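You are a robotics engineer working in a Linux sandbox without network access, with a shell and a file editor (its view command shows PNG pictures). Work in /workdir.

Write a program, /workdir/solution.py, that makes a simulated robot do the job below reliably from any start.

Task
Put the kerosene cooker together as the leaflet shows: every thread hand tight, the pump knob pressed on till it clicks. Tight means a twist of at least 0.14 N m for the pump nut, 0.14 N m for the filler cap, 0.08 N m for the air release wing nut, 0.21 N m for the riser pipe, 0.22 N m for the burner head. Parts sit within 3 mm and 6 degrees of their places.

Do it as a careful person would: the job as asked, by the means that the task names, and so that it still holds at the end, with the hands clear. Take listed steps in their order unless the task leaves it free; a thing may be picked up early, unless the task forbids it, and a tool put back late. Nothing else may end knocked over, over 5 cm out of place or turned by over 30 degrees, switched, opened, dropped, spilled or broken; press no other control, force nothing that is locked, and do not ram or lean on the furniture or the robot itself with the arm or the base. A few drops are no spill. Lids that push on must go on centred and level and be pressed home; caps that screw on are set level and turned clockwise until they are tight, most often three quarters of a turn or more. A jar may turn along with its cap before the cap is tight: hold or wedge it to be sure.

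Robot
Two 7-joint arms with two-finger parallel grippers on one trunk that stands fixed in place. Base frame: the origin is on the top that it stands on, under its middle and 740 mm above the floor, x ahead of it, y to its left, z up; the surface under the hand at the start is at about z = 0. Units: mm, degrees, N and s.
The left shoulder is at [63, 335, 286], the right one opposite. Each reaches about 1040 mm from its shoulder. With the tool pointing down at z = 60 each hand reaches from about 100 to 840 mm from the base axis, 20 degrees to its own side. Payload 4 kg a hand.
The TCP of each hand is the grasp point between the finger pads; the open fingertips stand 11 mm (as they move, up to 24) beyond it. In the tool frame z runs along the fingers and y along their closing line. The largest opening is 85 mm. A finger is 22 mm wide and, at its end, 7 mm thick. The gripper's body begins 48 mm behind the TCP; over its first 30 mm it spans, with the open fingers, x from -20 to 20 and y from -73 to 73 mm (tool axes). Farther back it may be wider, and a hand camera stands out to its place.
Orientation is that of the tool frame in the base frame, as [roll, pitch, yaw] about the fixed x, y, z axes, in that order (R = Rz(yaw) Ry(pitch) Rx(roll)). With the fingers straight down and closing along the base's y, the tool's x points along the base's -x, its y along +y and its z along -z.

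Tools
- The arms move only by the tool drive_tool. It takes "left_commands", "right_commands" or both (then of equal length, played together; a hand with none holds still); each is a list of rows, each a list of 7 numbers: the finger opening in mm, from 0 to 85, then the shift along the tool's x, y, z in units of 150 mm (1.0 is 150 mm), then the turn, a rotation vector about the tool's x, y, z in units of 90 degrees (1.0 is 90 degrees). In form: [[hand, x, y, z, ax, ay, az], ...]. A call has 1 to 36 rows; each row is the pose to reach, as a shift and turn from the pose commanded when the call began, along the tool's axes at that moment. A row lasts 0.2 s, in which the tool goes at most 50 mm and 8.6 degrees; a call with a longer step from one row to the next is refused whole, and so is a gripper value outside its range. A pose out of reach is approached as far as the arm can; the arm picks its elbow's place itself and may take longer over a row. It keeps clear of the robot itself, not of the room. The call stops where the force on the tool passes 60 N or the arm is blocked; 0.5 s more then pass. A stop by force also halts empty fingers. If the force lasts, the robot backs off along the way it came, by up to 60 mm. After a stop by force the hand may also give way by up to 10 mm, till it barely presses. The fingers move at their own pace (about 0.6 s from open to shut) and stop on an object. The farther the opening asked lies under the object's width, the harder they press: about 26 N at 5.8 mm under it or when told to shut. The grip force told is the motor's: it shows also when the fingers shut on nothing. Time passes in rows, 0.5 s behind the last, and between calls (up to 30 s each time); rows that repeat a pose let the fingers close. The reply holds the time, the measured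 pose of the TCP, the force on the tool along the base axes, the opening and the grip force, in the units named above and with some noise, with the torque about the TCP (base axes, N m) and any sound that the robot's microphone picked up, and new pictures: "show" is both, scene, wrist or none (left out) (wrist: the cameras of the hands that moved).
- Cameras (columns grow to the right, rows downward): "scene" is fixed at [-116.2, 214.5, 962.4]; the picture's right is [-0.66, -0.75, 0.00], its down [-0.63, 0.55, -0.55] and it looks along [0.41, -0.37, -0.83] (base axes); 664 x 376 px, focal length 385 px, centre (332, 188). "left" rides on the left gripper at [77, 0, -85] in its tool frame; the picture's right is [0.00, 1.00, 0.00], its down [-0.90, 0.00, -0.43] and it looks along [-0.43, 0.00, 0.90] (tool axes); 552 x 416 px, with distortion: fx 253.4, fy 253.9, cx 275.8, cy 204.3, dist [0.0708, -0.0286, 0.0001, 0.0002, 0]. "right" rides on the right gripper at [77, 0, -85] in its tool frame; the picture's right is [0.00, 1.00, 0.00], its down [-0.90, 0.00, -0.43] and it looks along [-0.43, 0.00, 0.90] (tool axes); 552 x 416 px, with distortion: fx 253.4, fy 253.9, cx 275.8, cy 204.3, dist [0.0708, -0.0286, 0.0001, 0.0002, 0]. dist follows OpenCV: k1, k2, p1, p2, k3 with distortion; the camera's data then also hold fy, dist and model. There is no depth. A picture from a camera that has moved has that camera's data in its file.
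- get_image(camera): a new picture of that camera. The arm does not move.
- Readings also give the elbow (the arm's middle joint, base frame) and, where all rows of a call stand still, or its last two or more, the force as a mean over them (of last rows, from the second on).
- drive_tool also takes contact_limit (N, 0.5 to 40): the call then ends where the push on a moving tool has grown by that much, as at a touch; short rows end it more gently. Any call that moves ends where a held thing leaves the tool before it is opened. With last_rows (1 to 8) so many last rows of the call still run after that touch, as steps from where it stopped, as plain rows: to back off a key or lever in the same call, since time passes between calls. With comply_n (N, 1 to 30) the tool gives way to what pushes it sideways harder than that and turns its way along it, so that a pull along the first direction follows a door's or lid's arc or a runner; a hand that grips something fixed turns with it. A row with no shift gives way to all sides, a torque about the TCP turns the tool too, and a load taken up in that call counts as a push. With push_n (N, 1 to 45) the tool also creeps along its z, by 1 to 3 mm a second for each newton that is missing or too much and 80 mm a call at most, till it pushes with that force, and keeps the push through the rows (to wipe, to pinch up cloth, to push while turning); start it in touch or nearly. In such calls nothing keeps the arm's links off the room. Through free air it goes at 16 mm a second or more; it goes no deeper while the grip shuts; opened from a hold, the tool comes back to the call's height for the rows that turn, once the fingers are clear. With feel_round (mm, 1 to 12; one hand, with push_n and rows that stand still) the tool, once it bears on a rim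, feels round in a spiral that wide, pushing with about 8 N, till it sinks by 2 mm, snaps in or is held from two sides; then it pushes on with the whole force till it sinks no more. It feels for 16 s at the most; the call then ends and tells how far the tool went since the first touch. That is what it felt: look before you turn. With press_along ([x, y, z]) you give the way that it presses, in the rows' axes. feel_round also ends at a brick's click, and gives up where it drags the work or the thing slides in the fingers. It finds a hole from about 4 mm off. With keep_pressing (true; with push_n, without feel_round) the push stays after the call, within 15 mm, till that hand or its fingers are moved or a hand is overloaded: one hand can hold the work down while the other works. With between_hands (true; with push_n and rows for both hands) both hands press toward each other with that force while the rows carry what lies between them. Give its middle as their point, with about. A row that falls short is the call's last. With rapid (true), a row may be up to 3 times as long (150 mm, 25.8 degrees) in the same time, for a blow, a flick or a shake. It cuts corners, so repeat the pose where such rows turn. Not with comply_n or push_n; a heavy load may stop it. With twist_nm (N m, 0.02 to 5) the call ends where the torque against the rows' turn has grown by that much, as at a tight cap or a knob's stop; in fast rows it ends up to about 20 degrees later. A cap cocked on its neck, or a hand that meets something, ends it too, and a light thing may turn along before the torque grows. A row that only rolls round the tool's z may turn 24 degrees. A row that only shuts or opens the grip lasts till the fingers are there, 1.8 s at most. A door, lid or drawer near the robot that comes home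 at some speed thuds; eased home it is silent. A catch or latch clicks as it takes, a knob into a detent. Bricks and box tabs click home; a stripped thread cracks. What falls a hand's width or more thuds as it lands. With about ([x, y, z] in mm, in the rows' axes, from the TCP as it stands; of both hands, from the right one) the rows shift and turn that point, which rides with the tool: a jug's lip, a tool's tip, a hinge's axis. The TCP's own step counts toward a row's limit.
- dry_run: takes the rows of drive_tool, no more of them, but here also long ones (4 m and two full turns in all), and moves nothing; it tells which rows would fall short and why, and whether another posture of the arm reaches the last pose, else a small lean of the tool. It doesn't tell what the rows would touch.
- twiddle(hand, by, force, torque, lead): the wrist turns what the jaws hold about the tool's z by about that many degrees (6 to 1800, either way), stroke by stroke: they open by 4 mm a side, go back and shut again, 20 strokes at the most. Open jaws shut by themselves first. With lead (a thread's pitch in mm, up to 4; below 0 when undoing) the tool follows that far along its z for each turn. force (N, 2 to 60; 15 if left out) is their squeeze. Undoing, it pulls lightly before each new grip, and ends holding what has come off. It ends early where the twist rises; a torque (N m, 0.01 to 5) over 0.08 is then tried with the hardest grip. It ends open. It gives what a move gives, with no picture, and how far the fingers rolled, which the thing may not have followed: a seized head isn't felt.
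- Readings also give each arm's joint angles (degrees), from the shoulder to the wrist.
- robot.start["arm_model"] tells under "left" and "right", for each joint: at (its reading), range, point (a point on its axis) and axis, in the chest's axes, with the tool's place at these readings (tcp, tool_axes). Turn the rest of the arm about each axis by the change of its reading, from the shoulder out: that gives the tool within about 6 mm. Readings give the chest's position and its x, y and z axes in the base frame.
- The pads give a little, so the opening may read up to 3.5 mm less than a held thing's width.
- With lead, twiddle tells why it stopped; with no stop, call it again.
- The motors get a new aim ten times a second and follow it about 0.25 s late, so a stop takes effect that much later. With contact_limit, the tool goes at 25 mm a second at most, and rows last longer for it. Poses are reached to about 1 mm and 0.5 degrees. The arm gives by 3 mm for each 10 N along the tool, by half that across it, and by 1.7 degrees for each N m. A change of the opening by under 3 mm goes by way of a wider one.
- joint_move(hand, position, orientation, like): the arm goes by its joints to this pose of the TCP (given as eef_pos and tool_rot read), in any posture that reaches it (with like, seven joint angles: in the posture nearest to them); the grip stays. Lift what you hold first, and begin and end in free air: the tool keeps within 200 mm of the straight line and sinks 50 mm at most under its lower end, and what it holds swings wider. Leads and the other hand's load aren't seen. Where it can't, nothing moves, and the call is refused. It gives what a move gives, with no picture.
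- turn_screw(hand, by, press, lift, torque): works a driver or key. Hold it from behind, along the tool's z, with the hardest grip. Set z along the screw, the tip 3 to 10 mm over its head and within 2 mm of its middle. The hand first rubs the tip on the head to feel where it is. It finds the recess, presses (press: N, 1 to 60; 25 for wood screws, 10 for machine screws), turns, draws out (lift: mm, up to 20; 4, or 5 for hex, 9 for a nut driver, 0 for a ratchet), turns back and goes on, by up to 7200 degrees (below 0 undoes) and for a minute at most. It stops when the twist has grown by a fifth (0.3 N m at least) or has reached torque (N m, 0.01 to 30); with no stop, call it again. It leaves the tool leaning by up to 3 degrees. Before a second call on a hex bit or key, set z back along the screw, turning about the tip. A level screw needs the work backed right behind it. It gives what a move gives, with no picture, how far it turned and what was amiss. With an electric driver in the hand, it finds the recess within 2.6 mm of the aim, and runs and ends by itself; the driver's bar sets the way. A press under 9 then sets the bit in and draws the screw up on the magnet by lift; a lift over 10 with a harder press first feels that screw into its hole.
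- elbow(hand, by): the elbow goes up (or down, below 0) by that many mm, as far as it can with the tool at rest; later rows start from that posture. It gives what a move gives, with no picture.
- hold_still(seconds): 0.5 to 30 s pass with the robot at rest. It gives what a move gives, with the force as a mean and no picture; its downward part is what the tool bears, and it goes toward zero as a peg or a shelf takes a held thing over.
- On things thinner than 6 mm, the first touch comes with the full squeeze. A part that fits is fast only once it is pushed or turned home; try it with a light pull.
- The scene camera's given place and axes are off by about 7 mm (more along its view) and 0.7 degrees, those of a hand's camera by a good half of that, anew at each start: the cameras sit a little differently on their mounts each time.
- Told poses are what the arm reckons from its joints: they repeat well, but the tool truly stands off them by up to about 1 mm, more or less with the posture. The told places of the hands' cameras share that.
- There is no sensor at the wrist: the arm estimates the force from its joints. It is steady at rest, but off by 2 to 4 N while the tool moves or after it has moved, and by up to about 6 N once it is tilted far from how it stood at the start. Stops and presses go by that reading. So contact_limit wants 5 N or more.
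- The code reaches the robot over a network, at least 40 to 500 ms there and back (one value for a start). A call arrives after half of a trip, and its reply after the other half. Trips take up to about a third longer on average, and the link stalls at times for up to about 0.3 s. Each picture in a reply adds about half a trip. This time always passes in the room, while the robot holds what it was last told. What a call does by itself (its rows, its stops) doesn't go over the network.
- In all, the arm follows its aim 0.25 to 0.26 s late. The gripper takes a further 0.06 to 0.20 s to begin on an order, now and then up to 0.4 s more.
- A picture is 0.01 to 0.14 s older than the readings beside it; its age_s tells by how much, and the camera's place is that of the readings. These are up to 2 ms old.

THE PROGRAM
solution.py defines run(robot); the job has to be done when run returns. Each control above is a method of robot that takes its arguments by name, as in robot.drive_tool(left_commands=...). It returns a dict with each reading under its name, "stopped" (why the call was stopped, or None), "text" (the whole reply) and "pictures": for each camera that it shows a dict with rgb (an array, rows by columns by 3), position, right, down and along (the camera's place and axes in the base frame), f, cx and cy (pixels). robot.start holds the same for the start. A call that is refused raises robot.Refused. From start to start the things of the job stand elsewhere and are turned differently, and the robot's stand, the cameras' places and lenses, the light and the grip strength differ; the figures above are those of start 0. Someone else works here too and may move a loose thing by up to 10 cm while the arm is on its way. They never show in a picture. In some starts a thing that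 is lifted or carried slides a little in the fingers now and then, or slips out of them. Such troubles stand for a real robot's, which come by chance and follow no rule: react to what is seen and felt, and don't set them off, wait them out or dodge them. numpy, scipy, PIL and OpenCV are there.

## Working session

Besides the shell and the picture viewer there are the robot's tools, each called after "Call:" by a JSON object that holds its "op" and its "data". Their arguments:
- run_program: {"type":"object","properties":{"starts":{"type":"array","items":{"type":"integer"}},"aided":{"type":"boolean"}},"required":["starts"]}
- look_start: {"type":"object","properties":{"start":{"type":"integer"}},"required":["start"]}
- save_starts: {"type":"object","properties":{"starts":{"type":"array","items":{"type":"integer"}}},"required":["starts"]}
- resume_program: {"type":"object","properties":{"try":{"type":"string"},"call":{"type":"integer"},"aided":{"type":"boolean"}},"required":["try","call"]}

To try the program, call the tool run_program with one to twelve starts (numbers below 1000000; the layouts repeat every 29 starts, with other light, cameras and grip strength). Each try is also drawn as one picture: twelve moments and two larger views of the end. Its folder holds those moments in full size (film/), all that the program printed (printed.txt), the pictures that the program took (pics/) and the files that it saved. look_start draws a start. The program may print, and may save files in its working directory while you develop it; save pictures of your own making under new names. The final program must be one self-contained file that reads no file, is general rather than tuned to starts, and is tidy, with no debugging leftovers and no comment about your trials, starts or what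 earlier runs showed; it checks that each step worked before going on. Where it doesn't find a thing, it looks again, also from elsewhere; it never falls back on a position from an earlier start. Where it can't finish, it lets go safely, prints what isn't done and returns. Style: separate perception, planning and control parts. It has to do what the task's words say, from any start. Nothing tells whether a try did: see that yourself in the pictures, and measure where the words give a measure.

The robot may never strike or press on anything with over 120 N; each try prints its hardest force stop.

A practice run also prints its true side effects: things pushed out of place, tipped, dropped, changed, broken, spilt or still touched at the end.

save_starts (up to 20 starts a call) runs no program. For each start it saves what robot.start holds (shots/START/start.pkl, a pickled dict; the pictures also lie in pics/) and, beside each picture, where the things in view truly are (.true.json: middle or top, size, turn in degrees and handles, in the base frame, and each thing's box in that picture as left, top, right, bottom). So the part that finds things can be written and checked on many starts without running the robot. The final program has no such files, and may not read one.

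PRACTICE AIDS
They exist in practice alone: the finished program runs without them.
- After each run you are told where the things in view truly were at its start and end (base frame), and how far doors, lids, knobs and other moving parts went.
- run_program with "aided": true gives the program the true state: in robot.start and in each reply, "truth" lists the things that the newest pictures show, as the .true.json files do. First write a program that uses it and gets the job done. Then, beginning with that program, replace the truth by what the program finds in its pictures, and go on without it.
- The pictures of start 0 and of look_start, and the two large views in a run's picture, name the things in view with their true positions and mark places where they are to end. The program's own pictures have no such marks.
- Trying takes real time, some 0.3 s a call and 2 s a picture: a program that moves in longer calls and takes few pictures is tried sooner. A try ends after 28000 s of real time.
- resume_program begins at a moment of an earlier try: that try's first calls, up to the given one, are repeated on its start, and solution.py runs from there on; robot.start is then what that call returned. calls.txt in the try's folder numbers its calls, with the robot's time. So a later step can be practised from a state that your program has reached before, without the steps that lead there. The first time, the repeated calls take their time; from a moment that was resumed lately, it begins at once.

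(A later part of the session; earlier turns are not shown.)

```bash
cd /workdir; sed -n 1,260p src/e_find.py
```

```text
SURE, LIKELY, FAIR, DOUBTFUL, FAINT, MISSING = 0.52, 0.4, 0.33, 0.25, 0.19, 0.13     # grades of a thing's quality


def likeness(colours, colour):
    """How well colours fit one that glare may wash out or shade deepen, from 0 to 1."""
    tint = np.array(colour[:2])
    depth = np.clip(colours[..., :2] @ tint / (tint @ tint), 0.55, 1.35)
    off = np.linalg.norm(colours[..., :2] - depth[..., None] * tint, axis=-1) / (0.08 + 0.11 * np.linalg.norm(tint))
    return np.exp(-0.5 * off ** 2 - 0.5 * ((colours[..., 2] - colour[2]) / 0.65) ** 2)


def surroundings(colours, radius):
    """The median of the colours around each pixel."""
    return (cv2.medianBlur(np.uint8(np.clip(colours * 80 + 128, 0, 255)), 2 * radius + 1) - 127.5) / 80


class Chart:
    """Pictures laid out on the table around a point, as seen from above."""

    def __init__(self, views, middle, radius, step=3.0):
        self.views, self.step = views, step
        count = len(span(radius, step))
        self.cells = (lattice(span(radius, step), span(radius, step), [0]) + [*middle[:2], 0]).reshape(count, count, 3)

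    def layers(self, height):
        """For each view: the rows and columns that it covers, their colours, and which of them it shows well."""
        for view in self.views:
            steep = np.linalg.norm(self.cells[..., :2] - view.eye[:2], axis=-1) < 1.25 * (view.eye[2] - height)
            if steep.sum() > 100:
                window = ndimage.find_objects(steep.astype(int))[0]
                pixels = view.project(self.cells[window] + height * Z)
                yield window, sample(view.colour, pixels), steep[window] & view.shows(pixels)

    def blend(self, height, measure):
        """The mean of a measure over the views, in which the lower values count more: what one view hides, another shows."""
        total, weight = np.zeros((2, *self.cells.shape[:2]), np.float32)
        for window, colours, shown in self.layers(height):
            total[window] += shown * np.sqrt(measure(colours, shown))
            weight[window] += shown
        return (total / (weight + 0.15)) ** 2

    def oddness(self, colours, shown):
        """How much each cell differs from its surroundings."""
        filled = np.where(shown[..., None], colours, colours[tuple(ndimage.distance_transform_edt(~shown, return_indices=True)[1])])
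        return contrast(colours, surroundings(filled, int(42 / self.step)), (0.16, 0.16, 0.4))

    def peaks(self, score, apart, least):
        tops = np.argwhere((score == ndimage.maximum_filter(score, int(2 * apart / self.step))) & (score > least))
        return [(score[tuple(top)], self.cells[tuple(top)]) for top in tops]

    def outline_poses(self, kind, height, period):
        """The two poses in which the outline of a large thing best covers its colour, and nothing else of that colour."""
        alike = self.blend(height, lambda colours, _: likeness(colours, kind.colour))
        half, found = int((kind.radius + 25) / self.step), []
        for spin in np.arange(0, period, 5):
            pose = turn(Z, spin)
            inside = np.zeros((2 * half + 1,) * 2, np.uint8)
            inside[tuple(np.round(carry(pose, kind.points)[:, :2] / self.step).astype(int).T + half)] = 1
            inside = cv2.morphologyEx(inside, cv2.MORPH_CLOSE, disc(2))
            rim = cv2.dilate(inside, disc(int(18 / self.step))) - inside
            score = cv2.filter2D(alike, -1, np.float32(inside / inside.sum() - 0.7 * rim / rim.sum()), borderType=cv2.BORDER_CONSTANT)
            found += [(value, shift(*cell) @ pose) for value, cell in self.peaks(score, 60, 0.5 * score.max() + 0.01)]
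        poses = []
        for _, pose in sorted(found, key=lambda entry: -entry[0]):
            if all(flat_distance(carry(pose, kind.middle), carry(other, kind.middle)) > 60 for other in poses):
                poses.append(pose)
        return poses[:2]


def floor_under(points, scenery, kinds=(BOARD,)):
    """The height of the table, or of the flat things of some kinds, under each point."""
    floor = np.zeros(len(points))
    for thing in scenery:
        if thing.kind in kinds:
            floor[thing.kind.solids[0].distance(carry(inverse(thing.pose), points) * [1, 1, 0] + Z) < 0] = thing.kind.height
    return floor


def settled(kind, pose, scenery):
    """The pose raised or lowered until the thing touches the table or the board."""
    points = carry(pose, kind.points)
    return shift(z=(floor_under(points, scenery) - points[:, 2]).max()) @ pose


def lies_flat(thing, scenery):
    """Whether a thing is so low that only fingertips that touch the ground can catch it."""
    return (thing.points[:, 2] - floor_under(thing.points, scenery)).max() < 5


def blockers(view, kind, pose, scenery):
    """The bodies that may stand between a camera and a thing."""
    sight = beads([carry(pose, kind.middle), view.eye], 15)
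    return [thing.body for thing in scenery if thing.kind not in (BOARD, STAND)
            and np.linalg.norm(sight - thing.middle, axis=1).min() < thing.kind.radius + kind.radius]


def best_views(views, kind, pose, scenery, count):
    """The views that show most of a thing, favouring near ones and different directions."""
    points, worth = carry(pose, kind.hull[::max(1, len(kind.hull) // 24)]), {}
    for view in views:
        seen = view.shows(view.project(points)) & (carry(inverse(view.pose), points)[:, 2] > 30)
        if seen.mean() > 0.4:
            seen &= ~hidden(points, view.eye, blockers(view, kind, pose, scenery))
            worth[view] = seen.mean() ** 2 / np.linalg.norm(view.eye - points.mean(0))
    chosen = []
    while worth and len(chosen) < count:
        chosen.append(max(worth, key=worth.get))
        worth = {view: value * min(1.0, 0.6 + angle_between(view.eye - points.mean(0), chosen[-1].eye - points.mean(0)) / 60)
                 for view, value in worth.items() if view is not chosen[-1] and value > 0.3 * worth[chosen[-1]]}
    return chosen


def slide_to_edges(views, kind, pose, reach, scenery):
    """The pose shifted along the table to where its edges fit best, and how well they do."""
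    pixel = max(np.linalg.norm(view.eye - pose[:3, 3]) / view.focal[0] for view in views)
    step = max(1.5 * pixel, reach / 14)
    trials = shifted(pose, lattice(span(reach, step), span(reach, step), [0]))
    spacing = max(3.0, kind.radius / pixel / 8)
    sums, counts = zip(*(edge_match(view, kind.solids, pose, trials, blockers(view, kind, pose, scenery), spacing) for view in views))
    match = sum(sums) / (sum(counts) + 10)
    if kind.polished:
        match += 0.5 * np.mean([sheen_match(view, kind, pose, trials) for view in views], axis=0)
    return trials[np.argmax(match)], match.max()


def colour_match(views, kind, pose, scenery):
    """The share of a thing's visible surface that has its colour."""
    every = max(1, len(kind.skin[0]) // 250)
    points, normals = carry(pose, kind.skin[0][::every]), kind.skin[1][::every] @ pose[:3, :3].T
    total = weight = 0.0
    for view in views:
        facing, pixels = (unit(view.eye - points) * normals).sum(1), view.project(points)
        rgb = sample(view.rgb, pixels)
        seen = (facing > 0.3) & view.shows(pixels) & (rgb.min(1) < 235)
        seen[seen] = ~hidden((points + 0.3 * normals)[seen], view.eye, [(kind.solids, pose), *blockers(view, kind, pose, scenery)])
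        glaring = rgb[seen].max(1) > 245
        total += facing[seen] @ np.maximum(likeness(sample(view.colour, pixels[seen]), kind.colour), 0.35 * glaring)
        weight += facing[seen].sum()
    return (total + 1) / (weight + 4)


def refine(views, kind, pose, scenery, slack, sigmas=(2.5, 1.5, 1.0, 0.8), pivot=None):
    """Fit a thing's pose to the pictures; `slack` gives its freedom along and about the base's axes."""
    centre = shift(*carry(pose, kind.middle if pivot is None else pivot))
    front = {view: blockers(view, kind, pose, scenery) for view in views}

    def moved(values):
        return centre @ nudge(values) @ inverse(centre) @ pose

    fit = fit_edges(lambda values: [(view, kind.solids, moved(values), front[view]) for view in views], np.zeros(6), slack, sigmas)
    return moved(fit.values), fit


def appraise(views, kind, pose, scenery, slack, piece=None, **options):
    """The thing at its fitted pose; its quality joins what its edges and its colour say, and whether it could lie there."""
    pose, fit = refine(views, kind, pose, scenery, slack, **options)
    if kind.polished:
        colour = np.clip(0.2 + 1.35 * np.mean([sheen_match(view, kind, pose, pose[None])[0] for view in views]), 0.2, 1.15)
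    else:
        colour = min(1.0, 0.35 + 0.65 * colour_match(views, piece or kind, pose, scenery) / (piece or kind).plain)
    sunk = np.mean(floor_under(carry(pose, kind.hull), scenery) > carry(pose, kind.hull)[:, 2] + 5) if kind in SMALL_PARTS else 0
    return Thing(kind, pose, colour * fit.support * fit.count / (fit.count + 15) * (0.75 if sunk > 0.1 else 1), fit.count)


def board_edge(kind, spot, scenery):
    """The share of the ground around a part that is board, and the direction in which that lies."""
    reach = np.linalg.norm(kind.hull[kind.hull[:, 2] < 1, :2], axis=1).max() + 8
    ring = np.array([bearing(side) for side in range(0, 360, 6)])
    raised = floor_under(spot + reach * ring, scenery) > 0
    return raised.mean(), unit(ring[raised].sum(0))


def level_poses(kind, spot, scenery):
    """The ways in which a part may stand at a spot, upright or upside down."""
    share, _ = board_edge(kind, spot, scenery)
    floors = [0.0] * bool(share < 1) + [BOARD.height] * bool(share > 0)
    if kind is WASHER and share > 0:
        floors.append(BOARD.height + STAND.height)
    spins = np.arange(0, kind.period, 20) if kind.period else [0]
    return [shift(*spot[:2], floor + kind.middle[2]) @ turn(Z, spin) @ turn(X, tilt) @ shift(*-kind.middle)
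            for tilt in kind.rests if tilt in (0, 180) for spin in spins for floor in floors]


def odd_poses(kind, spot, scenery):
    """The ways in which a part may lie on its side at a spot, or lean on the board's edge."""
    ways = [turn(Z, spin) @ turn(X, tilt) for tilt in kind.rests if tilt not in (0, 180)
            for spin in np.linspace(0, 360, int(1.1 * kind.radius), endpoint=False)]
    share, uphill = board_edge(kind, spot, scenery)
    if 0 < share < 0.65:
        ways += [turn(np.cross(uphill, Z), tilt) for tilt in (11, 18, 26)]
    return [settled(kind, shift(*spot[:2]) @ axes @ shift(*-kind.middle), scenery) for axes in ways]


def identify(views, kind, spot, scenery, level):
    """The best account of a small part near a spot, standing level or not; None if there is none."""
    views = best_views(views, kind, settled(kind, shift(*spot[:2]), scenery), scenery, 4)
    poses = (level_poses if level else odd_poses)(kind, spot * [1, 1, 0], scenery) if views else []
    reach = 14 + kind.radius * (0.45 if level else 0.1)
    trials = sorted((slide_to_edges(views, kind, pose, reach, scenery) for pose in poses), key=lambda trial: -trial[1])
    slack = [3, 3, 0.3, 0.01, 0.01, 12] if level else [3, 3, 1.5, 6, 6, 12]
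    return likeliest(appraise(views, kind, pose, scenery, slack) for pose, match in trials[:3] if match > max(0.1, 0.75 * trials[0][1]))


def credible(thing):
    """Whether the pictures show a thing well enough; thin rods show few edges."""
    return thing.quality > (DOUBTFUL if thing.kind in RODS else FAIR)


def likeliest(things):
    return max(filter(None, things), key=lambda thing: thing.evidence, default=None)


def find_large(views, chart, kind, scenery, known=()):
    """The likeliest pose of a large thing that stands level on the table, or None; it may still be at a known one."""
    height, spins = {TANK: (55, span(180, 6)), BOARD: (8, span(6, 2)), RACK: (38, span(6, 2)), PAN_SUPPORT: (4, span(45, 5))}[kind]
    things = []
    for pose in (*known, *chart.outline_poses(kind, height, 90 if kind is TANK else kind.period)):
        seen = best_views(views, kind, pose, scenery, 5)
        if seen:
            pose = max((slide_to_edges(seen[:3], kind, pose @ turn(Z, spin), 18, scenery) for spin in spins), key=lambda trial: trial[1])[0]
            things.append(appraise(seen, kind, pose, scenery, [4, 4, 0.01, 0.01, 0.01, 3], sigmas=(3, 2, 1.5, 1, 0.8)))
    return max(things, key=lambda thing: thing.quality, default=None)


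def in_rack(thing, scenery):
    """Whether a rod stands in a hole of the rod holder."""
    return any(cdist([thing.pose[:3, 3]], carry(rack.pose, RACK_HOLES)).min() < 10 for rack in scenery if rack.kind is RACK)


def free_holes(scenery):
    """The feet of the holes of the rod holder in which nothing is known to stand."""
    return [foot for rack in scenery if rack.kind is RACK for foot in carry(rack.pose, RACK_HOLES)
            if all(flat_distance(thing.pose[:3, 3], foot) > 20 for thing in scenery if thing.kind in RODS)]


def standing_rod(views, kind, foot, scenery):
    """The account of a rod that stands in a hole, or None."""
    pose = shift(*foot)
    views = best_views(views, kind, pose, scenery, 4)
    if not views:
        return None
    leans = np.array([pose @ turn([*lean, 0]) for lean in lattice(span(5, 0.5), span(5, 0.5))])
    match = sum(edge_match(view, kind.solids, pose, leans, blockers(view, kind, pose, scenery), 4)[0] for view in views)
    best = np.argmax(match * (1 - 0.03 * np.array([tilt_of(lean) for lean in leans])))
    return appraise(views, kind, leans[best], scenery, [1.5, 1.5, 0.3, 1, 1, 0.01], pivot=(0, 0, 0))


def find_rods(views, rack, scenery, earlier):
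    """What stands in each hole of the rod holder; where the pictures don't show that, what did earlier, or else perhaps a leg."""
    rods, unmoved = [], any(thing.kind is RACK and flat_distance(thing.middle, rack.middle) < 8 for thing in earlier)
    for foot in carry(rack.pose, RACK_HOLES):
        accounts = [standing_rod(views, kind, foot, scenery) for kind in RODS]
        rod = all(accounts) and likeliest(accounts)
        if rod and rod.quality > DOUBTFUL:
            rods.append(rod)
        elif not rod or rod.quality > MISSING or rod.edges < 60:
            rods += [old for old in earlier if old.kind in RODS and flat_distance(old.middle, foot) < 20] if unmoved else [Thing(LEG, shift(*foot), 0.0)]
    return rods
```

```bash
cd /workdir; sed -n 261,500p src/e_find.py
```

```text
class RodSighting:
    """Where in space the views agree on something slender that isn't known yet, and on its having a rod's colour."""

    def __init__(self, views, kind, scenery):
        self.length, self.maps = kind.height, {}
        self.known = cKDTree(np.concatenate([thing.points for thing in scenery if thing.quality > 0]))
        self.others = cKDTree(np.concatenate([thing.points for thing in scenery if thing.quality > 0 and thing.kind not in (BOARD, RACK)]))
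        for view in views:
            slender = contrast(view.colour, surroundings(view.colour, 12), (0.12, 0.12, 0.25)) * (view.open > 0)
            self.maps[view] = np.float32(np.dstack([slender, cv2.GaussianBlur(slender * likeness(view.colour, RODS[kind].colour), (0, 0), 2.5)]))

    def agreement(self, points):
        total, weight = np.zeros((*points.shape[:-1], 2)), np.zeros(points.shape[:-1])
        for view, image in self.maps.items():
            steep = np.linalg.norm(points[..., :2] - view.eye[:2], axis=-1) < 1.5 * (view.eye[2] - points[..., 2])
            pixels = view.project(points[steep])
            total[steep] += np.sqrt(sample(image, pixels))
            weight[steep] += view.shows(pixels)
        return (total / (weight[..., None] + 0.7)) ** 2

    def is_new(self, points):
        return self.others.query(points, distance_upper_bound=7)[0] > 7

    def seeds(self, middle, radius, count):
        """Separate points on lines of sight to the colour, each where the other views bear it out best."""
        found = []
        for view, image in self.maps.items():
            coloured = np.ascontiguousarray(image[..., 1])
            tops = np.argwhere((coloured == cv2.dilate(coloured, disc(3))) & (coloured > 0.15))
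            tops = tops[np.argsort(-coloured[tuple(tops.T)])[:200], ::-1]
            rays = np.stack([view.on_plane(tops, height) for height in np.arange(5, min(0.7 * self.length, view.eye[2] - 30), 2)], 1)
            found.append(rays[np.arange(len(rays)), self.agreement(rays)[..., 1].argmax(1)])
        points = np.concatenate(found)
        scores = self.agreement(points)[:, 1] * self.is_new(points) * (np.linalg.norm(points[:, :2] - middle[:2], axis=1) < radius)
        for _ in range(count):
            if scores.max(initial=0) > 0.05:
                seed = points[np.argmax(scores)]
                scores[np.linalg.norm(points - seed, axis=1) < 0.2 * self.length] = 0
                yield seed

    def line_through(self, seed, slopes):
        """The middle and direction of the best stretch of a rod's length through a point that rests on something with both halves."""
        slope, spin = np.radians(lattice(slopes, np.arange(0, 360, 3))).T
        ways = np.c_[np.cos(slope) * np.cos(spin), np.cos(slope) * np.sin(spin), np.sin(slope)]
        points = seed + span(self.length, self.length / 12)[:, None] * ways[:, None]
        scores = np.where(points[..., 2] < 0, -1, self.agreement(points).sum(-1) * self.is_new(points))
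        rests = ndimage.minimum_filter1d(np.minimum(self.known.query(points, distance_upper_bound=12)[0], points[..., 2]), 5, axis=1) < 12
        scores = ndimage.uniform_filter1d(scores, 13, axis=1, mode="constant") * np.roll(rests, 4, axis=1) * np.roll(rests, -4, axis=1)
        best = np.unravel_index(np.argmax(scores), scores.shape)
        return points[best], ways[best[0]]


def rod_poses(kind, sighting, seed, scenery):
    """The ways in which a rod may stand, lie or lean so that it passes through a point."""
    def along(centre, way, tilt):
        return shift(*centre) @ turn(Z, heading(way)) @ turn(Y, tilt) @ shift(*-kind.middle)

    foot = seed * [1, 1, 0] + floor_under(seed[None], scenery, (BOARD, RACK)) * Z
    centre, way = sighting.line_through(foot + 5 * Z, [0])
    poses = [shift(*foot), *(settled(kind, along(centre, end, kind.rests[0]), scenery) for end in (way, -way))]
    if kind is LEG:
        centre, way = sighting.line_through(seed, np.arange(3, 72, 3))
        poses += [along(centre, end, angle_between(end, Z)) for end in (way, -way)]
    return poses


def fit_rod(views, kind, pose, scenery):
    """The account of a rod near a pose, outside the rod holder."""
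    if tilt_of(pose) < 10:
        pose = slide_to_edges(views, kind, pose, 10, scenery)[0]
        return appraise(views, kind, pose, scenery, [3, 3, 0.3, 0.3, 0.3, 0.01], RODS[kind], pivot=(0, 0, 0))
    free = 0.3 if abs(tilt_of(pose) - kind.rests[0]) < 1 else 3
    middle = shift(*carry(pose, kind.middle))
    pose = max((slide_to_edges(views, kind, middle @ turn(Z, spin) @ inverse(middle) @ pose, 10, scenery) for spin in span(6, 3)),
               key=lambda trial: trial[1])[0]
    trials = shifted(pose, np.outer(span(0.15 * kind.height, 1), pose[:3, 2]))
    match = sum(edge_match(view, kind.solids, pose, trials, blockers(view, kind, pose, scenery), 1.5)[0] for view in views)
    return appraise(views, kind, trials[np.argmax(match)], scenery, [3, 3, free, free, free, 3], RODS[kind], sigmas=(4, 2.5, 1.5, 1, 0.8))


def find_stray_rod(views, kind, middle, radius, scenery):
    """The likeliest pose of a rod within a radius of a point, other than the known ones; or None."""
    sighting, things = RodSighting(views, kind, scenery), []
    for seed in sighting.seeds(middle, radius, 12):
        for pose in rod_poses(kind, sighting, seed, scenery):
            seen = best_views(views, kind, pose, scenery, 4)
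            things += [fit_rod(seen, kind, pose, scenery)] if seen else []
    return likeliest(thing for thing in things if sighting.is_new(thing.middle) and thing.points[:, 2].min() > -6)


def find_small(views, chart, kinds, scenery, is_open, mirages):
    """Match small parts to the places where something of their colour stands out from the table or the board.

    A match counts for less far from the parts board, and where a mirage of its kind was seen before."""
    def plausibility(kind, spot):
        astray = min((flat_distance(spot, thing.middle) for thing in scenery if thing.kind is BOARD), default=0)
        doubts = sum(mirage.kind is kind and flat_distance(mirage.middle, spot) < 35 for mirage in mirages)
        return 0.7 ** (doubts + np.clip((astray - 400) / 250, 0, 1))

    def account(kind, spot, level):
        thing = identify(views, kind, spot, scenery, level)
        if thing:
            thing.quality *= plausibility(kind, thing.middle)
        return thing

    def blurred(height, measure, size):
        return cv2.GaussianBlur(chart.blend(height, measure), (0, 0), size / chart.step)

    odd, untried = {height: blurred(height, chart.oddness, 7) for height in (10, 24)}, {}
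    for kind in kinds:
        alike = {height: blurred(height, lambda colours, _: likeness(colours, kind.colour), 5) for height in odd}
        peaks = chart.peaks(np.maximum(*(odd[height] * alike[height] for height in odd)), 20, 0.03)
        spots = [cell for _, cell in sorted(peaks, key=lambda peak: -peak[0] * plausibility(kind, peak[1]) ** 2) if is_open(cell)]
        untried[kind] = {True: spots, False: spots}
    found, offers = [], []
    for level, count, least in ((True, 7, SURE), (False, 5, SURE), (True, 20, LIKELY), (False, 8, DOUBTFUL)):
        for kind in kinds:
            if all(thing.kind is not kind for thing in found):
                free = [spot for spot in untried[kind][level]
                        if all(flat_distance(spot, thing.middle) > 0.6 * thing.kind.radius + 8 for thing in found)]
                offers += [account(kind, spot, level) for spot in free[:count]]
                untried[kind][level] = free[count:]
        for offer in sorted(filter(None, offers), key=lambda thing: -thing.quality):
            if offer.quality > least and not any(offer.kind is thing.kind or overlap(offer, thing) for thing in found):
                found.append(offer)
    return found


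def overlap(a, b):
    """Whether two small things are too near each other for both to be real."""
    return flat_distance(a.middle, b.middle) < 0.5 * (a.kind.radius + b.kind.radius)


def stand_under(thing, scenery):
    """The little stand that a washer lies on, if it does and that isn't known yet."""
    is_raised = thing.kind is WASHER and BOARD.height + 4 < thing.pose[2, 3] < 2 * BOARD.height + 4
    if not is_raised or any(other.kind is STAND and overlap(other, thing) for other in scenery):
        return []
    return [Thing(STAND, pose_of((*thing.middle[:2], BOARD.height), board.pose[:3, :3])) for board in scenery if board.kind is BOARD]


def find_again(views, thing, scenery):
    """The account that near views give of a part at the place where it is thought to be, or None."""
    kind, pose = thing.kind, thing.pose
    if kind in RODS and in_rack(thing, scenery):
        return standing_rod(views, kind, pose[:3, 3], scenery)
    if kind in RODS:
        same = fit_rod(views, kind, pose, scenery)
        return likeliest([same, same.quality < SURE and len(views) > 1 and find_stray_rod(views, kind, thing.middle, kind.radius + 20, scenery)])
    slack = [3, 3, 0.3, 0.01, 0.01, 5] if thing.is_level or kind is PAN_SUPPORT else [3, 3, 1.5, 4, 4, 5]
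    same, rival = appraise(views, kind, slide_to_edges(views, kind, pose, 10, scenery)[0], scenery, slack), None
    if kind in SMALL_PARTS:
        rival = identify(views, kind, thing.middle, scenery, True)
        if not thing.is_level or likeliest([same, rival]).quality < SURE + 0.1 or 0 < board_edge(kind, thing.middle, scenery)[0] < 1:
            rival = likeliest([rival, identify(views, kind, thing.middle, scenery, False)])
    return rival if rival and rival.evidence > same.evidence * (1 + 0.7 * np.clip(thing.quality - LIKELY, 0, 0.35)) else same


def follow_up(view, thing, scenery):
    """The part as a new near view shows it, along with the earlier ones unless it was moved since; None if it is gone."""
    views = (*thing.views[-3:], view)
    seen = find_again(views, thing, scenery)
    if seen and thing.views:
        latest = appraise([view], thing.kind, seen.pose, scenery, [0.5, 0.5, 0.3, 0.01, 0.01, 0.01]).quality
        alone = find_again([view], thing, scenery) if latest < LIKELY else None
        if latest < MISSING or alone and alone.quality > max(LIKELY, 1.8 * latest):
            seen, views = alone, (view,)
    unmoved = bool(seen) and np.linalg.norm(seen.middle - thing.middle) < 4
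    least = min(LIKELY - 0.05 - 0.1 * thing.quality, 0.8 * thing.quality if thing.views else 1) if unmoved else LIKELY
    if not seen or seen.quality < least:
        return None
    return Thing(seen.kind, seen.pose, max(seen.quality, unmoved * thing.quality), seen.edges, views)


def find_in_hand(view, kind, held, scenery):
    """The account of a part between the pads, in the tool's frame: as it was, slid downward, or turned.

    Where the fingers hide nearly all of it, these can't be told apart, and it is taken to be as it was."""
    def appraised(trials, slack):
        pose = trials[np.argmax(edge_match(view, kind.solids, view.tool @ held, view.tool @ trials, (), 3)[0])]
        fit = fit_edges(lambda v: [(view, kind.solids, view.tool @ nudge(v) @ pose, front)], np.zeros(6), slack, (2, 1.2, 0.8, 0.8), swell=0.3)
        return Thing(kind, nudge(fit.values) @ pose, fit.support, fit.count)

    front, down = blockers(view, kind, view.tool @ held, scenery), unit(-view.tool[2, :3] * [1, 0, 1])
    lean, pitch = 0.15 if kind.radius > 38 else 0.01, min(2.5, 100 / kind.radius)
    pivots = lattice(span(6, 1), np.arange(-8, 17), span(8 * pitch, pitch))
    steady = appraised(held[None], [0.3, 0.3, 0.3, lean, lean, lean])
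    if steady.edges < 30:
        return steady
    slid = appraised(shifted(held, np.outer(np.arange(0 if kind in RODS else -3, 16, 0.5), down)), [0.2, 0.3, 0.8, lean, lean, lean])
    turned = appraised(np.array([shift(x, 0, z) @ turn(Y, angle) @ held for x, z, angle in pivots]), [1, 0.3, 1, lean, 1, lean])
    chance = 1 / math.sqrt(steady.edges + 1)
    handicaps = {steady: 0.02 if kind is LEG else 0, slid: 0 if kind is LEG else 0.5 * chance, turned: 0.2 if kind in RODS else 1.2 * chance}
    return max(handicaps, key=lambda thing: thing.quality - handicaps[thing])


def find_cooker(view, tank, parts, others):
    """The account of the tank, near its last pose; `parts` are on it, each as (kind, pose on the tank)."""
    def moved(start, values):
        return start @ shift(*values[:3]) @ turn(Z, values[3])

    def appraised(start):
        def scene(values):
            bodies = [(kind.solids, moved(start, values) @ place) for kind, place in [(TANK, np.eye(4)), *parts]]
            return [(view, *body, others + bodies[:k] + bodies[k + 1:]) for k, body in enumerate(bodies)]

        fit = fit_edges(scene, np.zeros(4), [2, 2, 0.2, 1.5], spacing=3.5)
        return Thing(TANK, moved(start, fit.values), fit.support, fit.count)

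    tank = shift(z=-tank[2, 3]) @ tank
    found = appraised(tank)
    for reach, turns in ((14, span(12, 2)), (110, span(45, 5))):
        if found.quality < LIKELY:
            spots = lattice(span(reach - 14, 28), span(reach - 14, 28), [0])
            trials = [slide_to_edges([view], TANK, shift(*spot) @ tank @ turn(Z, spin), 14, []) for spot in spots for spin in turns]
            found = max(found, appraised(max(trials, key=lambda trial: trial[1])[0]), key=lambda thing: thing.quality)
    return found


def find_on_cooker(views, kind, seat, scenery):
    """The account of a part that should be on its seat, where it may stand too high or be turned."""
    def matches_at(pose):
        trials = shifted(pose, lattice([0], [0], np.arange(17.0)))
        sums, counts = zip(*(edge_match(view, kind.solids, pose, trials, blockers(view, kind, seat, scenery), 3) for view in views))
        return sum(sums) / (sum(counts) + 10)

    turned = [seat @ turn(Z, spin) for spin in (span(90, 10) if kind.period == 180 else [0])]
    matches = np.array([matches_at(pose) for pose in turned])
    spin, lift = np.unravel_index(np.argmax(matches), matches.shape)
    home, high = (appraise(views, kind, pose, scenery, [0.7, 0.7, 1, 1, 1, 4], pivot=(0, 0, 0))
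                  for pose in (turned[np.argmax(matches[:, :2].max(1))], shift(z=lift) @ turned[spin]))
    return high if high.quality > 1.15 * home.quality + 0.03 else home
```

```bash
cd /workdir; cat src/f_kin.py src/g_room.py src/i_route.py src/j_survey.py
```

```text
class Linkage:
    """The kinematics of one arm: a shoulder, an elbow and a wrist, with the elbow kept on top."""

    MARGINS = np.array([5, 5, 5, 5, 8, 4, 8])

    def __init__(self, model, chest):
        points, axes = np.array(model["point"]) + chest, unit(model["axis"])
        tool = pose_of(np.array(model["tcp"]) + chest, Rotation.from_matrix(np.array(model["tool_axes"]).T).as_matrix())
        self.shoulder = np.array([*points[0, :2], points[1, 2]])
        self.foot = self.shoulder * [1, 1, 0]
        self.upper, self.fore = np.linalg.norm(points[3] - points[1]), np.linalg.norm(points[5] - points[3])
        self.hand = np.linalg.norm(tool[:3, 3] - points[5])
        self.low, self.high = np.array(model["range"]).T + np.outer([1, -1], self.MARGINS)
        self.signs, reached = np.zeros(7), np.eye(4)
        for k, (axis, angle) in enumerate(zip(axes, model["at"])):
            own = Y if k % 2 else Z
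            self.signs[k] = np.sign(axis @ reached[:3, :3] @ own)
            reached = reached @ turn(own, self.signs[k] * angle)
        self.flange = reached[:3, :3].T @ tool[:3, :3]

    def solve(self, pose):
        """The joint angles for a pose of the tool, or None."""
        reach = pose[:3, 3] - self.hand * pose[:3, 2] - self.shoulder
        span, out = np.linalg.norm(reach), math.hypot(reach[0], reach[1])
        bend = (span ** 2 - self.upper ** 2 - self.fore ** 2) / (2 * self.upper * self.fore)
        if abs(bend) > 0.97 or out < 90:
            return None
        bend, swing = math.acos(bend), math.atan2(reach[1], reach[0])
        lean = math.atan2(out, reach[2]) - math.atan2(self.fore * math.sin(bend), self.upper + self.fore * math.cos(bend))
        (c, s), (cp, sp) = (math.cos(swing), math.sin(swing)), (math.cos(lean + bend), math.sin(lean + bend))
        rest = np.array([[c * cp, s * cp, -sp], [-s, c, 0], [c * sp, s * sp, cp]]) @ pose[:3, :3] @ self.flange.T
        side = 1 if rest[0, 2] > -0.3 * abs(rest[1, 2]) else -1
        joints = self.signs * np.degrees([
            swing, lean, 0, bend, math.atan2(side * rest[1, 2], side * rest[0, 2]),
            side * math.acos(np.clip(rest[2, 2], -1, 1)), math.atan2(side * rest[2, 1], -side * rest[2, 0])])
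        return joints if (joints >= self.low).all() and (joints <= self.high).all() else None

    def bones(self, joints):
        """The shoulder, elbow and wrist, and the pose of the tool."""
        reached, points = pose_of(self.shoulder), []
        for k, (angle, length) in enumerate(zip(self.signs * joints, (0, self.upper, 0, self.fore, 0, self.hand, 0))):
            reached = reached @ turn(Y if k % 2 else Z, angle) @ shift(z=length)
            points.append(reached[:3, 3])
        return np.array(points[0:5:2]), reached @ pose_of(axes=self.flange)


class Room:
    """What stands in the hands' way: the things that are known, and the space that no picture shows to be free."""

    CELL, CORNER, SHAPE = 10.0, np.array([-500.0, -1250.0]), (165, 250)
    TALL, UNSEEN = 275.0, 700.0     # the heights to allow for on the table and beyond it

    def __init__(self, feet):
        self.cells = self.CORNER + self.CELL * lattice(*map(np.arange, self.SHAPE))
        self.ceiling = np.full(len(self.cells), self.UNSEEN)
        self.sightings = np.zeros(len(self.cells), int)
        self.feet = np.array([*feet, (0, 0, 0)])
        self.explain(self.feet, 90)
        self.things = []
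        self.refresh()

    def carve(self, view):
        """Wherever a line of sight reaches the bare table, the space above that line is free."""
        near = np.flatnonzero(np.linalg.norm(self.cells - view.eye[:2], axis=1) < 750)
        for level in (250, 200, 150, 100, 60, 30, 15, 0):
            if level < view.eye[2] - 60:
                free = near[sample(view.bare, view.project(np.c_[self.cells[near], np.full(len(near), level)])) > 250]
                self.ceiling[free] = np.minimum(self.ceiling[free], level)
                self.sightings[free] += level == 0
        under_hand = np.linalg.norm(self.cells - view.tool[:2, 3], axis=1) < 135
        self.ceiling[under_hand] = np.minimum(self.ceiling[under_hand], self.TALL)

    def explain(self, points, margin):
        """Take whatever hides the table near these points to be something known."""
        self.ceiling[cKDTree(points[:, :2]).query(self.cells, distance_upper_bound=margin)[0] < margin] = 0

    def add(self, *things):
        for thing in things:
            self.things.append(thing)
            if thing.quality > LIKELY or thing.kind not in SMALL_PARTS:
                self.explain(thing.points, 22)
        self.refresh()

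    def remove(self, *things):
        self.things = [thing for thing in self.things if thing not in things]
        self.refresh()

    def apart_from(self, thing):
        return [other for other in self.things if other is not thing]

    def refresh(self, without=None):
        """Gather the obstacles anew, leaving out the thing that is being handled."""
        self.cloud = np.concatenate([[(0, 0, -100)], *(thing.points for thing in self.apart_from(without))])
        self.cloud = self.cloud[np.abs(self.cloud[:, 2]) > 2]
        self.tree = cKDTree(self.cloud)
        self.inland = np.full(len(self.cells), -1.0)    # how far each cell lies inside the outline of the table
        table = ndimage.binary_opening((self.sightings > 1).reshape(self.SHAPE), iterations=2).ravel()
        if table.any():
            sides = ConvexHull(self.cells[table]).equations
            self.inland = -(self.cells @ sides[:, :2].T + sides[:, 2]).max(1)
        heights = np.minimum(self.ceiling, np.where(self.inland > 10, self.TALL, self.UNSEEN))
        self.heights = ndimage.maximum_filter(ndimage.minimum_filter(heights.reshape(self.SHAPE), 2), 3).ravel()

    def index(self, points):
        index = np.round((np.asarray(points)[..., :2] - self.CORNER) / self.CELL).astype(int)
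        return np.ravel_multi_index(tuple(index.T), self.SHAPE, mode="clip")

    def trespass(self, points):
        """How many of the points lie in space that isn't known to be free."""
        return int((points[:, 2] < self.heights[self.index(points)]).sum())

    def gaps(self, points, most):
        """How far each point is from the known things and the table."""
        return np.minimum(self.tree.query(points, distance_upper_bound=most)[0], np.clip(points[:, 2], 0, most))

    def clearance(self, tool, width):
        """The gap between the hand and the nearest known thing, up to 20 mm."""
        local = carry(inverse(tool), self.cloud)
        local = local[(np.abs(local[:, :2]) < 120).all(1) & (local[:, 2] < 45)]
        return min([20.0] + [plate.distance(local).min() for plate in hand_solids(width) if len(local)])

    def height_around(self, point, radius):
        return self.cloud[np.linalg.norm(self.cloud[:, :2] - point[:2], axis=1) < radius, 2].max(initial=0)

    def open_ground(self):
        """A test of whether a part not yet known might lie at a spot."""
        tall = ndimage.binary_dilation(ndimage.binary_opening(self.heights.reshape(self.SHAPE) >= 150, np.ones((9, 9)))).ravel()
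        taken = cKDTree(np.concatenate([self.feet, *(thing.points for thing in self.things if thing.kind not in (BOARD, STAND)
                                                     and thing.quality > LIKELY - 0.1 * (thing.kind not in SMALL_PARTS))])[:, :2])
        return lambda spot: (self.inland[self.index(spot)] > -15 and not tall[self.index(spot)] and taken.query(spot[:2])[0] > 5
                             and cdist([spot], self.feet).min() > 42)

    def elbow_room(self):
        """How far each cell is from anything on the table, from the board's edge and from the table's."""
        floor = floor_under(np.c_[self.cells, np.zeros(len(self.cells))], self.things).reshape(self.SHAPE)
        taken = (self.heights > 0) | (self.inland < 30) | (ndimage.morphological_gradient(floor, 2) > 0).ravel()
        taken[self.index(self.cloud[self.cloud[:, 2] > BOARD.height + 1])] = True
        taken |= cdist(self.cells, self.feet[:, :2]).min(1) < 90
        return self.CELL * ndimage.distance_transform_edt(~taken.reshape(self.SHAPE)).ravel()


CRUISE = 335.0                  # height of the tool's centre on its way from place to place
ROW_TURN, ROW_ROLL = 8.0, 23.0  # how far the tool may turn in a row, and how far if it only rolls
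MAST = np.concatenate([beads([(0, 0, 0), (0, 0, 110)]) + 30 * bearing(60 * k) for k in range(6)] + [beads([(0, 0, 110), (-190, 0, 900)])])


def skeleton(linkage, joints):
    """Points along the middle of an arm, from its foot to its palm, and the pose of its tool."""
    bones, tool = linkage.bones(joints)
    return beads([linkage.foot, *bones, carry(tool, (0, 0, -60))]), tool


def robot_gap(linkage, joints, width, others):
    """How much room an arm has to spare toward its own foot, the camera mast and the other arm's points."""
    line, tool = skeleton(linkage, joints)
    hand = carry(tool, hand_points(width))
    return min(cdist(hand, line[:22]).min() - 58, cdist(hand, MAST).min() - 45, cdist(line[12:], MAST).min() - 90,
               cdist(hand, others).min() - 62, cdist(line, others).min() - 132)


@dataclass(eq=False)
class Posture:
    joints: np.ndarray
    pose: np.ndarray


def posture(linkage, pose):
    joints = linkage.solve(pose)
    return None if joints is None else Posture(joints, pose)


def raised(linkage, pose, most):
    """The posture straight above a pose, as high as the arm gets up to `most`; None if that is no height at all."""
    return next(filter(None, (posture(linkage, shift(z=rise) @ pose) for rise in np.arange(most, 15, -15))), None)


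def column(linkage):
    """Points of the part of an arm that can't make way."""
    return beads([linkage.foot, linkage.foot + 600 * Z])


def is_free(room, linkage, goal, other):
    """Whether a posture is known to be clear of everything, once the other arm has made way."""
    return (room.trespass(carry(goal.pose, hand_points(85.0)) - 10 * Z) == 0 and room.clearance(goal.pose, 85.0) > 15
            and robot_gap(linkage, goal.joints, 85.0, column(other)) > 10)


def parkings(room, linkage, other):
    """The postures in which an arm can wait, those turned farthest from the other arm first."""
    sides = np.sign(linkage.foot[1]) * np.arange(105, -46, -15)
    goals = (posture(linkage, hand_down(linkage.foot + out * bearing(side) + CRUISE * Z, side)) for side in sides for out in (420, 300))
    return [goal for goal in goals if goal and is_free(room, linkage, goal, other)]


def waypoints(linkage, end, cruise):
    """Sets of postures that lead from one end of a route up or back, and on to a comfortable place at cruising height."""
    above = raised(linkage, end.pose, cruise - end.pose[2, 3])
    behind = posture(linkage, end.pose @ shift(z=-100)) if end.pose[2, 2] > -0.94 else None
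    out = (end.pose[:3, 3] - linkage.foot) * [1, 1, 0]
    easy = linkage.solve(hand_down(linkage.foot + unit(out) * np.clip(np.linalg.norm(out), 300, 480) + cruise * Z, heading(out)))
    if easy is not None:
        easy[6] = end.joints[6]
        easy = Posture(easy, linkage.bones(easy)[1])
    return [via for via in ([], [above], [behind], [easy], [above, easy], [behind, easy]) if all(via)]


def goes_straight(a, b):
    """Whether the tool is led along a line between two postures, rather than swung by the joints."""
    way, change = (b.pose - a.pose)[:3, 3], np.abs(b.joints - a.joints)
    parallel = np.abs(b.pose - a.pose)[:3, :3].max() < 0.1 and change.max() < 90
    return parallel and (math.hypot(*way[:2]) < 10 or np.linalg.norm(way) < 110) or change[:6].max() < 15 and change[6] < 40


def passage(linkage, a, b):
    """The postures at short intervals between two others."""
    change, way = np.abs(b.joints - a.joints), inverse(a.pose) @ b.pose
    for share in np.linspace(0, 1, 4 + int(change[:6].max() / 2.5 + change[6] / 12))[1:-1]:
        joints = a.joints + share * (b.joints - a.joints)
        yield Posture(joints, a.pose @ nudge(share * np.r_[way[:3, 3], rotation_vector(way)]) if goes_straight(a, b) else linkage.bones(joints)[1])


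@dataclass
class Route:
    postures: list
    blocked: bool       # by something known or by the robot itself
    trespass: float     # how much farther than its start it leads into space that isn't known to be free


def plan_route(room, linkage, start, goal, width, load, others):
    """The best way between two postures; `load` holds the points of what the hand carries, in the tool's frame."""
    moving = np.concatenate([hand_points(width), load])
    cruise = CRUISE + max(0.0, moving[:, 2].max() - 60)

    @lru_cache(maxsize=None)
    def margins(here):
        """The gaps to things and to the robot, and what they and any trespass cost."""
        points = np.concatenate([carry(here.pose, moving), skeleton(linkage, here.joints)[0][30:-12] - 50 * Z])
        gaps, spare, trespass = room.gaps(points, 30), robot_gap(linkage, here.joints, width, others), room.trespass(points)
        return np.array([gaps.min(), spare, trespass, ((1 - gaps / 30) ** 2).sum() + max(0.0, 1 - spare / 20) + 0.3 * trespass])

    @lru_cache(maxsize=None)
    def troubles(a, b):
        """How often a leg is blocked, how far it trespasses, and its cost; near an end it may be as tight as that is."""
        gaps, spares, trespasses, costs = np.array([margins(here) for here in passage(linkage, a, b)]).T
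        gap = min((margins(end)[0] for end in (a, b) if end in (start, goal)), default=30) - 3
        blocked = (gaps < np.clip(gap, 0 if goes_straight(a, b) else 6, 12)) | (spares < min(margins(start)[1] - 3, -15))
        return np.array([blocked.sum(), np.maximum(0, trespasses - margins(start)[2]).sum(), costs.sum() + 1000 * blocked.sum() + 0.3])

    best, least = None, math.inf
    for out, back in itertools.product(waypoints(linkage, start, cruise), waypoints(linkage, goal, cruise)):
        legs, total = list(itertools.pairwise([start, *out, *back[::-1], goal])), np.zeros(3)
        for leg in legs:
            total += troubles(*leg) if total[2] + 0.3 < least else math.inf
        if total[2] < least:
            best, least = Route([step for leg in legs for step in gentle_steps(linkage, *leg)], total[0] > 0, total[1]), total[2]
    return best


def gentle_steps(linkage, a, b):
    """Split a move of the joints until the tool stays near the straight line in each piece."""
    path = np.array([linkage.bones(joints)[1][:3, 3] for joints in np.linspace(a.joints, b.joints, 9)])
    strays = np.linalg.norm(path - np.linspace(path[0], path[-1], 9), axis=1).max() > 140
    if not goes_straight(a, b) and (strays or path[:, 2].min() < path[[0, -1], 2].min() - 30):
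        middle = Posture((a.joints + b.joints) / 2, linkage.bones((a.joints + b.joints) / 2)[1])
        return gentle_steps(linkage, a, middle) + gentle_steps(linkage, middle, b)
    return [b]


def straight_line(start, end, pace):
    """Poses of the tool a row apart, from just after one pose to another."""
    change = inverse(start) @ end
    way, twist = change[:3, 3], rotation_vector(change)
    rolls_only = np.abs([*way, *twist[:2]]).max() < 1e-6
    count = max(1, math.ceil(np.linalg.norm(way) / pace), math.ceil(np.linalg.norm(twist) / (ROW_ROLL if rolls_only else ROW_TURN)))
    return [start @ shift(*way * k / count) @ turn(twist, k / count) for k in range(1, count + 1)]


def arc(frame, grip, start, end, gently=False):
    """Poses of the tool a row apart, as a part in its grip turns about the z of a frame between two angles."""
    rolls_only = np.abs(grip[:2, 2:]).max() < 1e-6 and not gently
    count = math.ceil(abs(end - start) / (ROW_ROLL if rolls_only else ROW_TURN))
    return [frame @ turn(Z, angle) @ grip for angle in np.linspace(start, end, count + 1)]


def nearest_on_way(poses, pose):
    """The pose on the straight way through some poses that is nearest to another."""
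    way = [poses[0], *(step for a, b in itertools.pairwise(poses) for step in straight_line(a, b, 0.1))]
    return min(way, key=lambda step: np.linalg.norm((step - pose)[:3, 3]))
class Coverage:
    """Chooses where to take the next picture of the table from."""

    def __init__(self, room, cameras, views):
        """`cameras` pairs the linkage of each arm with any view that it took with open fingers."""
        self.room, self.picked = room, np.flatnonzero((np.indices(room.SHAPE) % 3 == 0).all(0))
        self.points = np.c_[room.cells[self.picked], np.zeros(len(self.picked))]
        self.counts = sum((self.covered(view) for view in views), np.zeros(len(self.picked)))
        self.stands, self.last_used = [], None
        for linkage, view in cameras:
            trial = copy.copy(view)
            for out, side, roll in itertools.product((290, 380, 470, 560), span(110, 14), (0, -80, 80, -150, 150)):
                trial.tool = hand_down(linkage.foot + out * bearing(side) + (CRUISE - 20) * Z, side + roll)
                if linkage.solve(trial.tool) is not None:
                    self.stands.append((linkage, trial.tool, self.covered(trial)))

    def covered(self, view):
        steep = np.linalg.norm(self.points[:, :2] - view.eye[:2], axis=1) < 0.95 * view.eye[2]
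        return steep & view.shows(view.project(self.points))

    def add(self, view, linkage):
        self.counts, self.last_used = self.counts + self.covered(view), linkage
        self.stands = [stand for stand in self.stands if np.abs(stand[1] - view.tool).max() > 1.5 or
                       angle_between(stand[1][:3, 0], view.tool[:3, 0]) > 5]

    def ranked(self, middle, radius, thorough):
        """The stands that add enough to what is known around a point, the best first, each as (linkage, pose).

        Bare table needs to be seen only once, unless the search is thorough."""
        near = np.linalg.norm(self.points[:, :2] - middle[:2], axis=1) < radius
        inland = self.room.inland[self.picked]
        cluttered = thorough | (ndimage.maximum_filter(self.room.ceiling.reshape(self.room.SHAPE), 3).ravel()[self.picked] > 0)
        worth = near * np.where(self.counts == 0, inland > -120, cluttered * (inland > 0) * (self.counts < 4) * 2 / (1 + self.counts))
        gains = [worth @ covered * (1.5 if linkage is self.last_used else 1) for linkage, _, covered in self.stands]
        return [self.stands[k][:2] for k in np.argsort(gains)[::-1] if gains[k] > 20]
```

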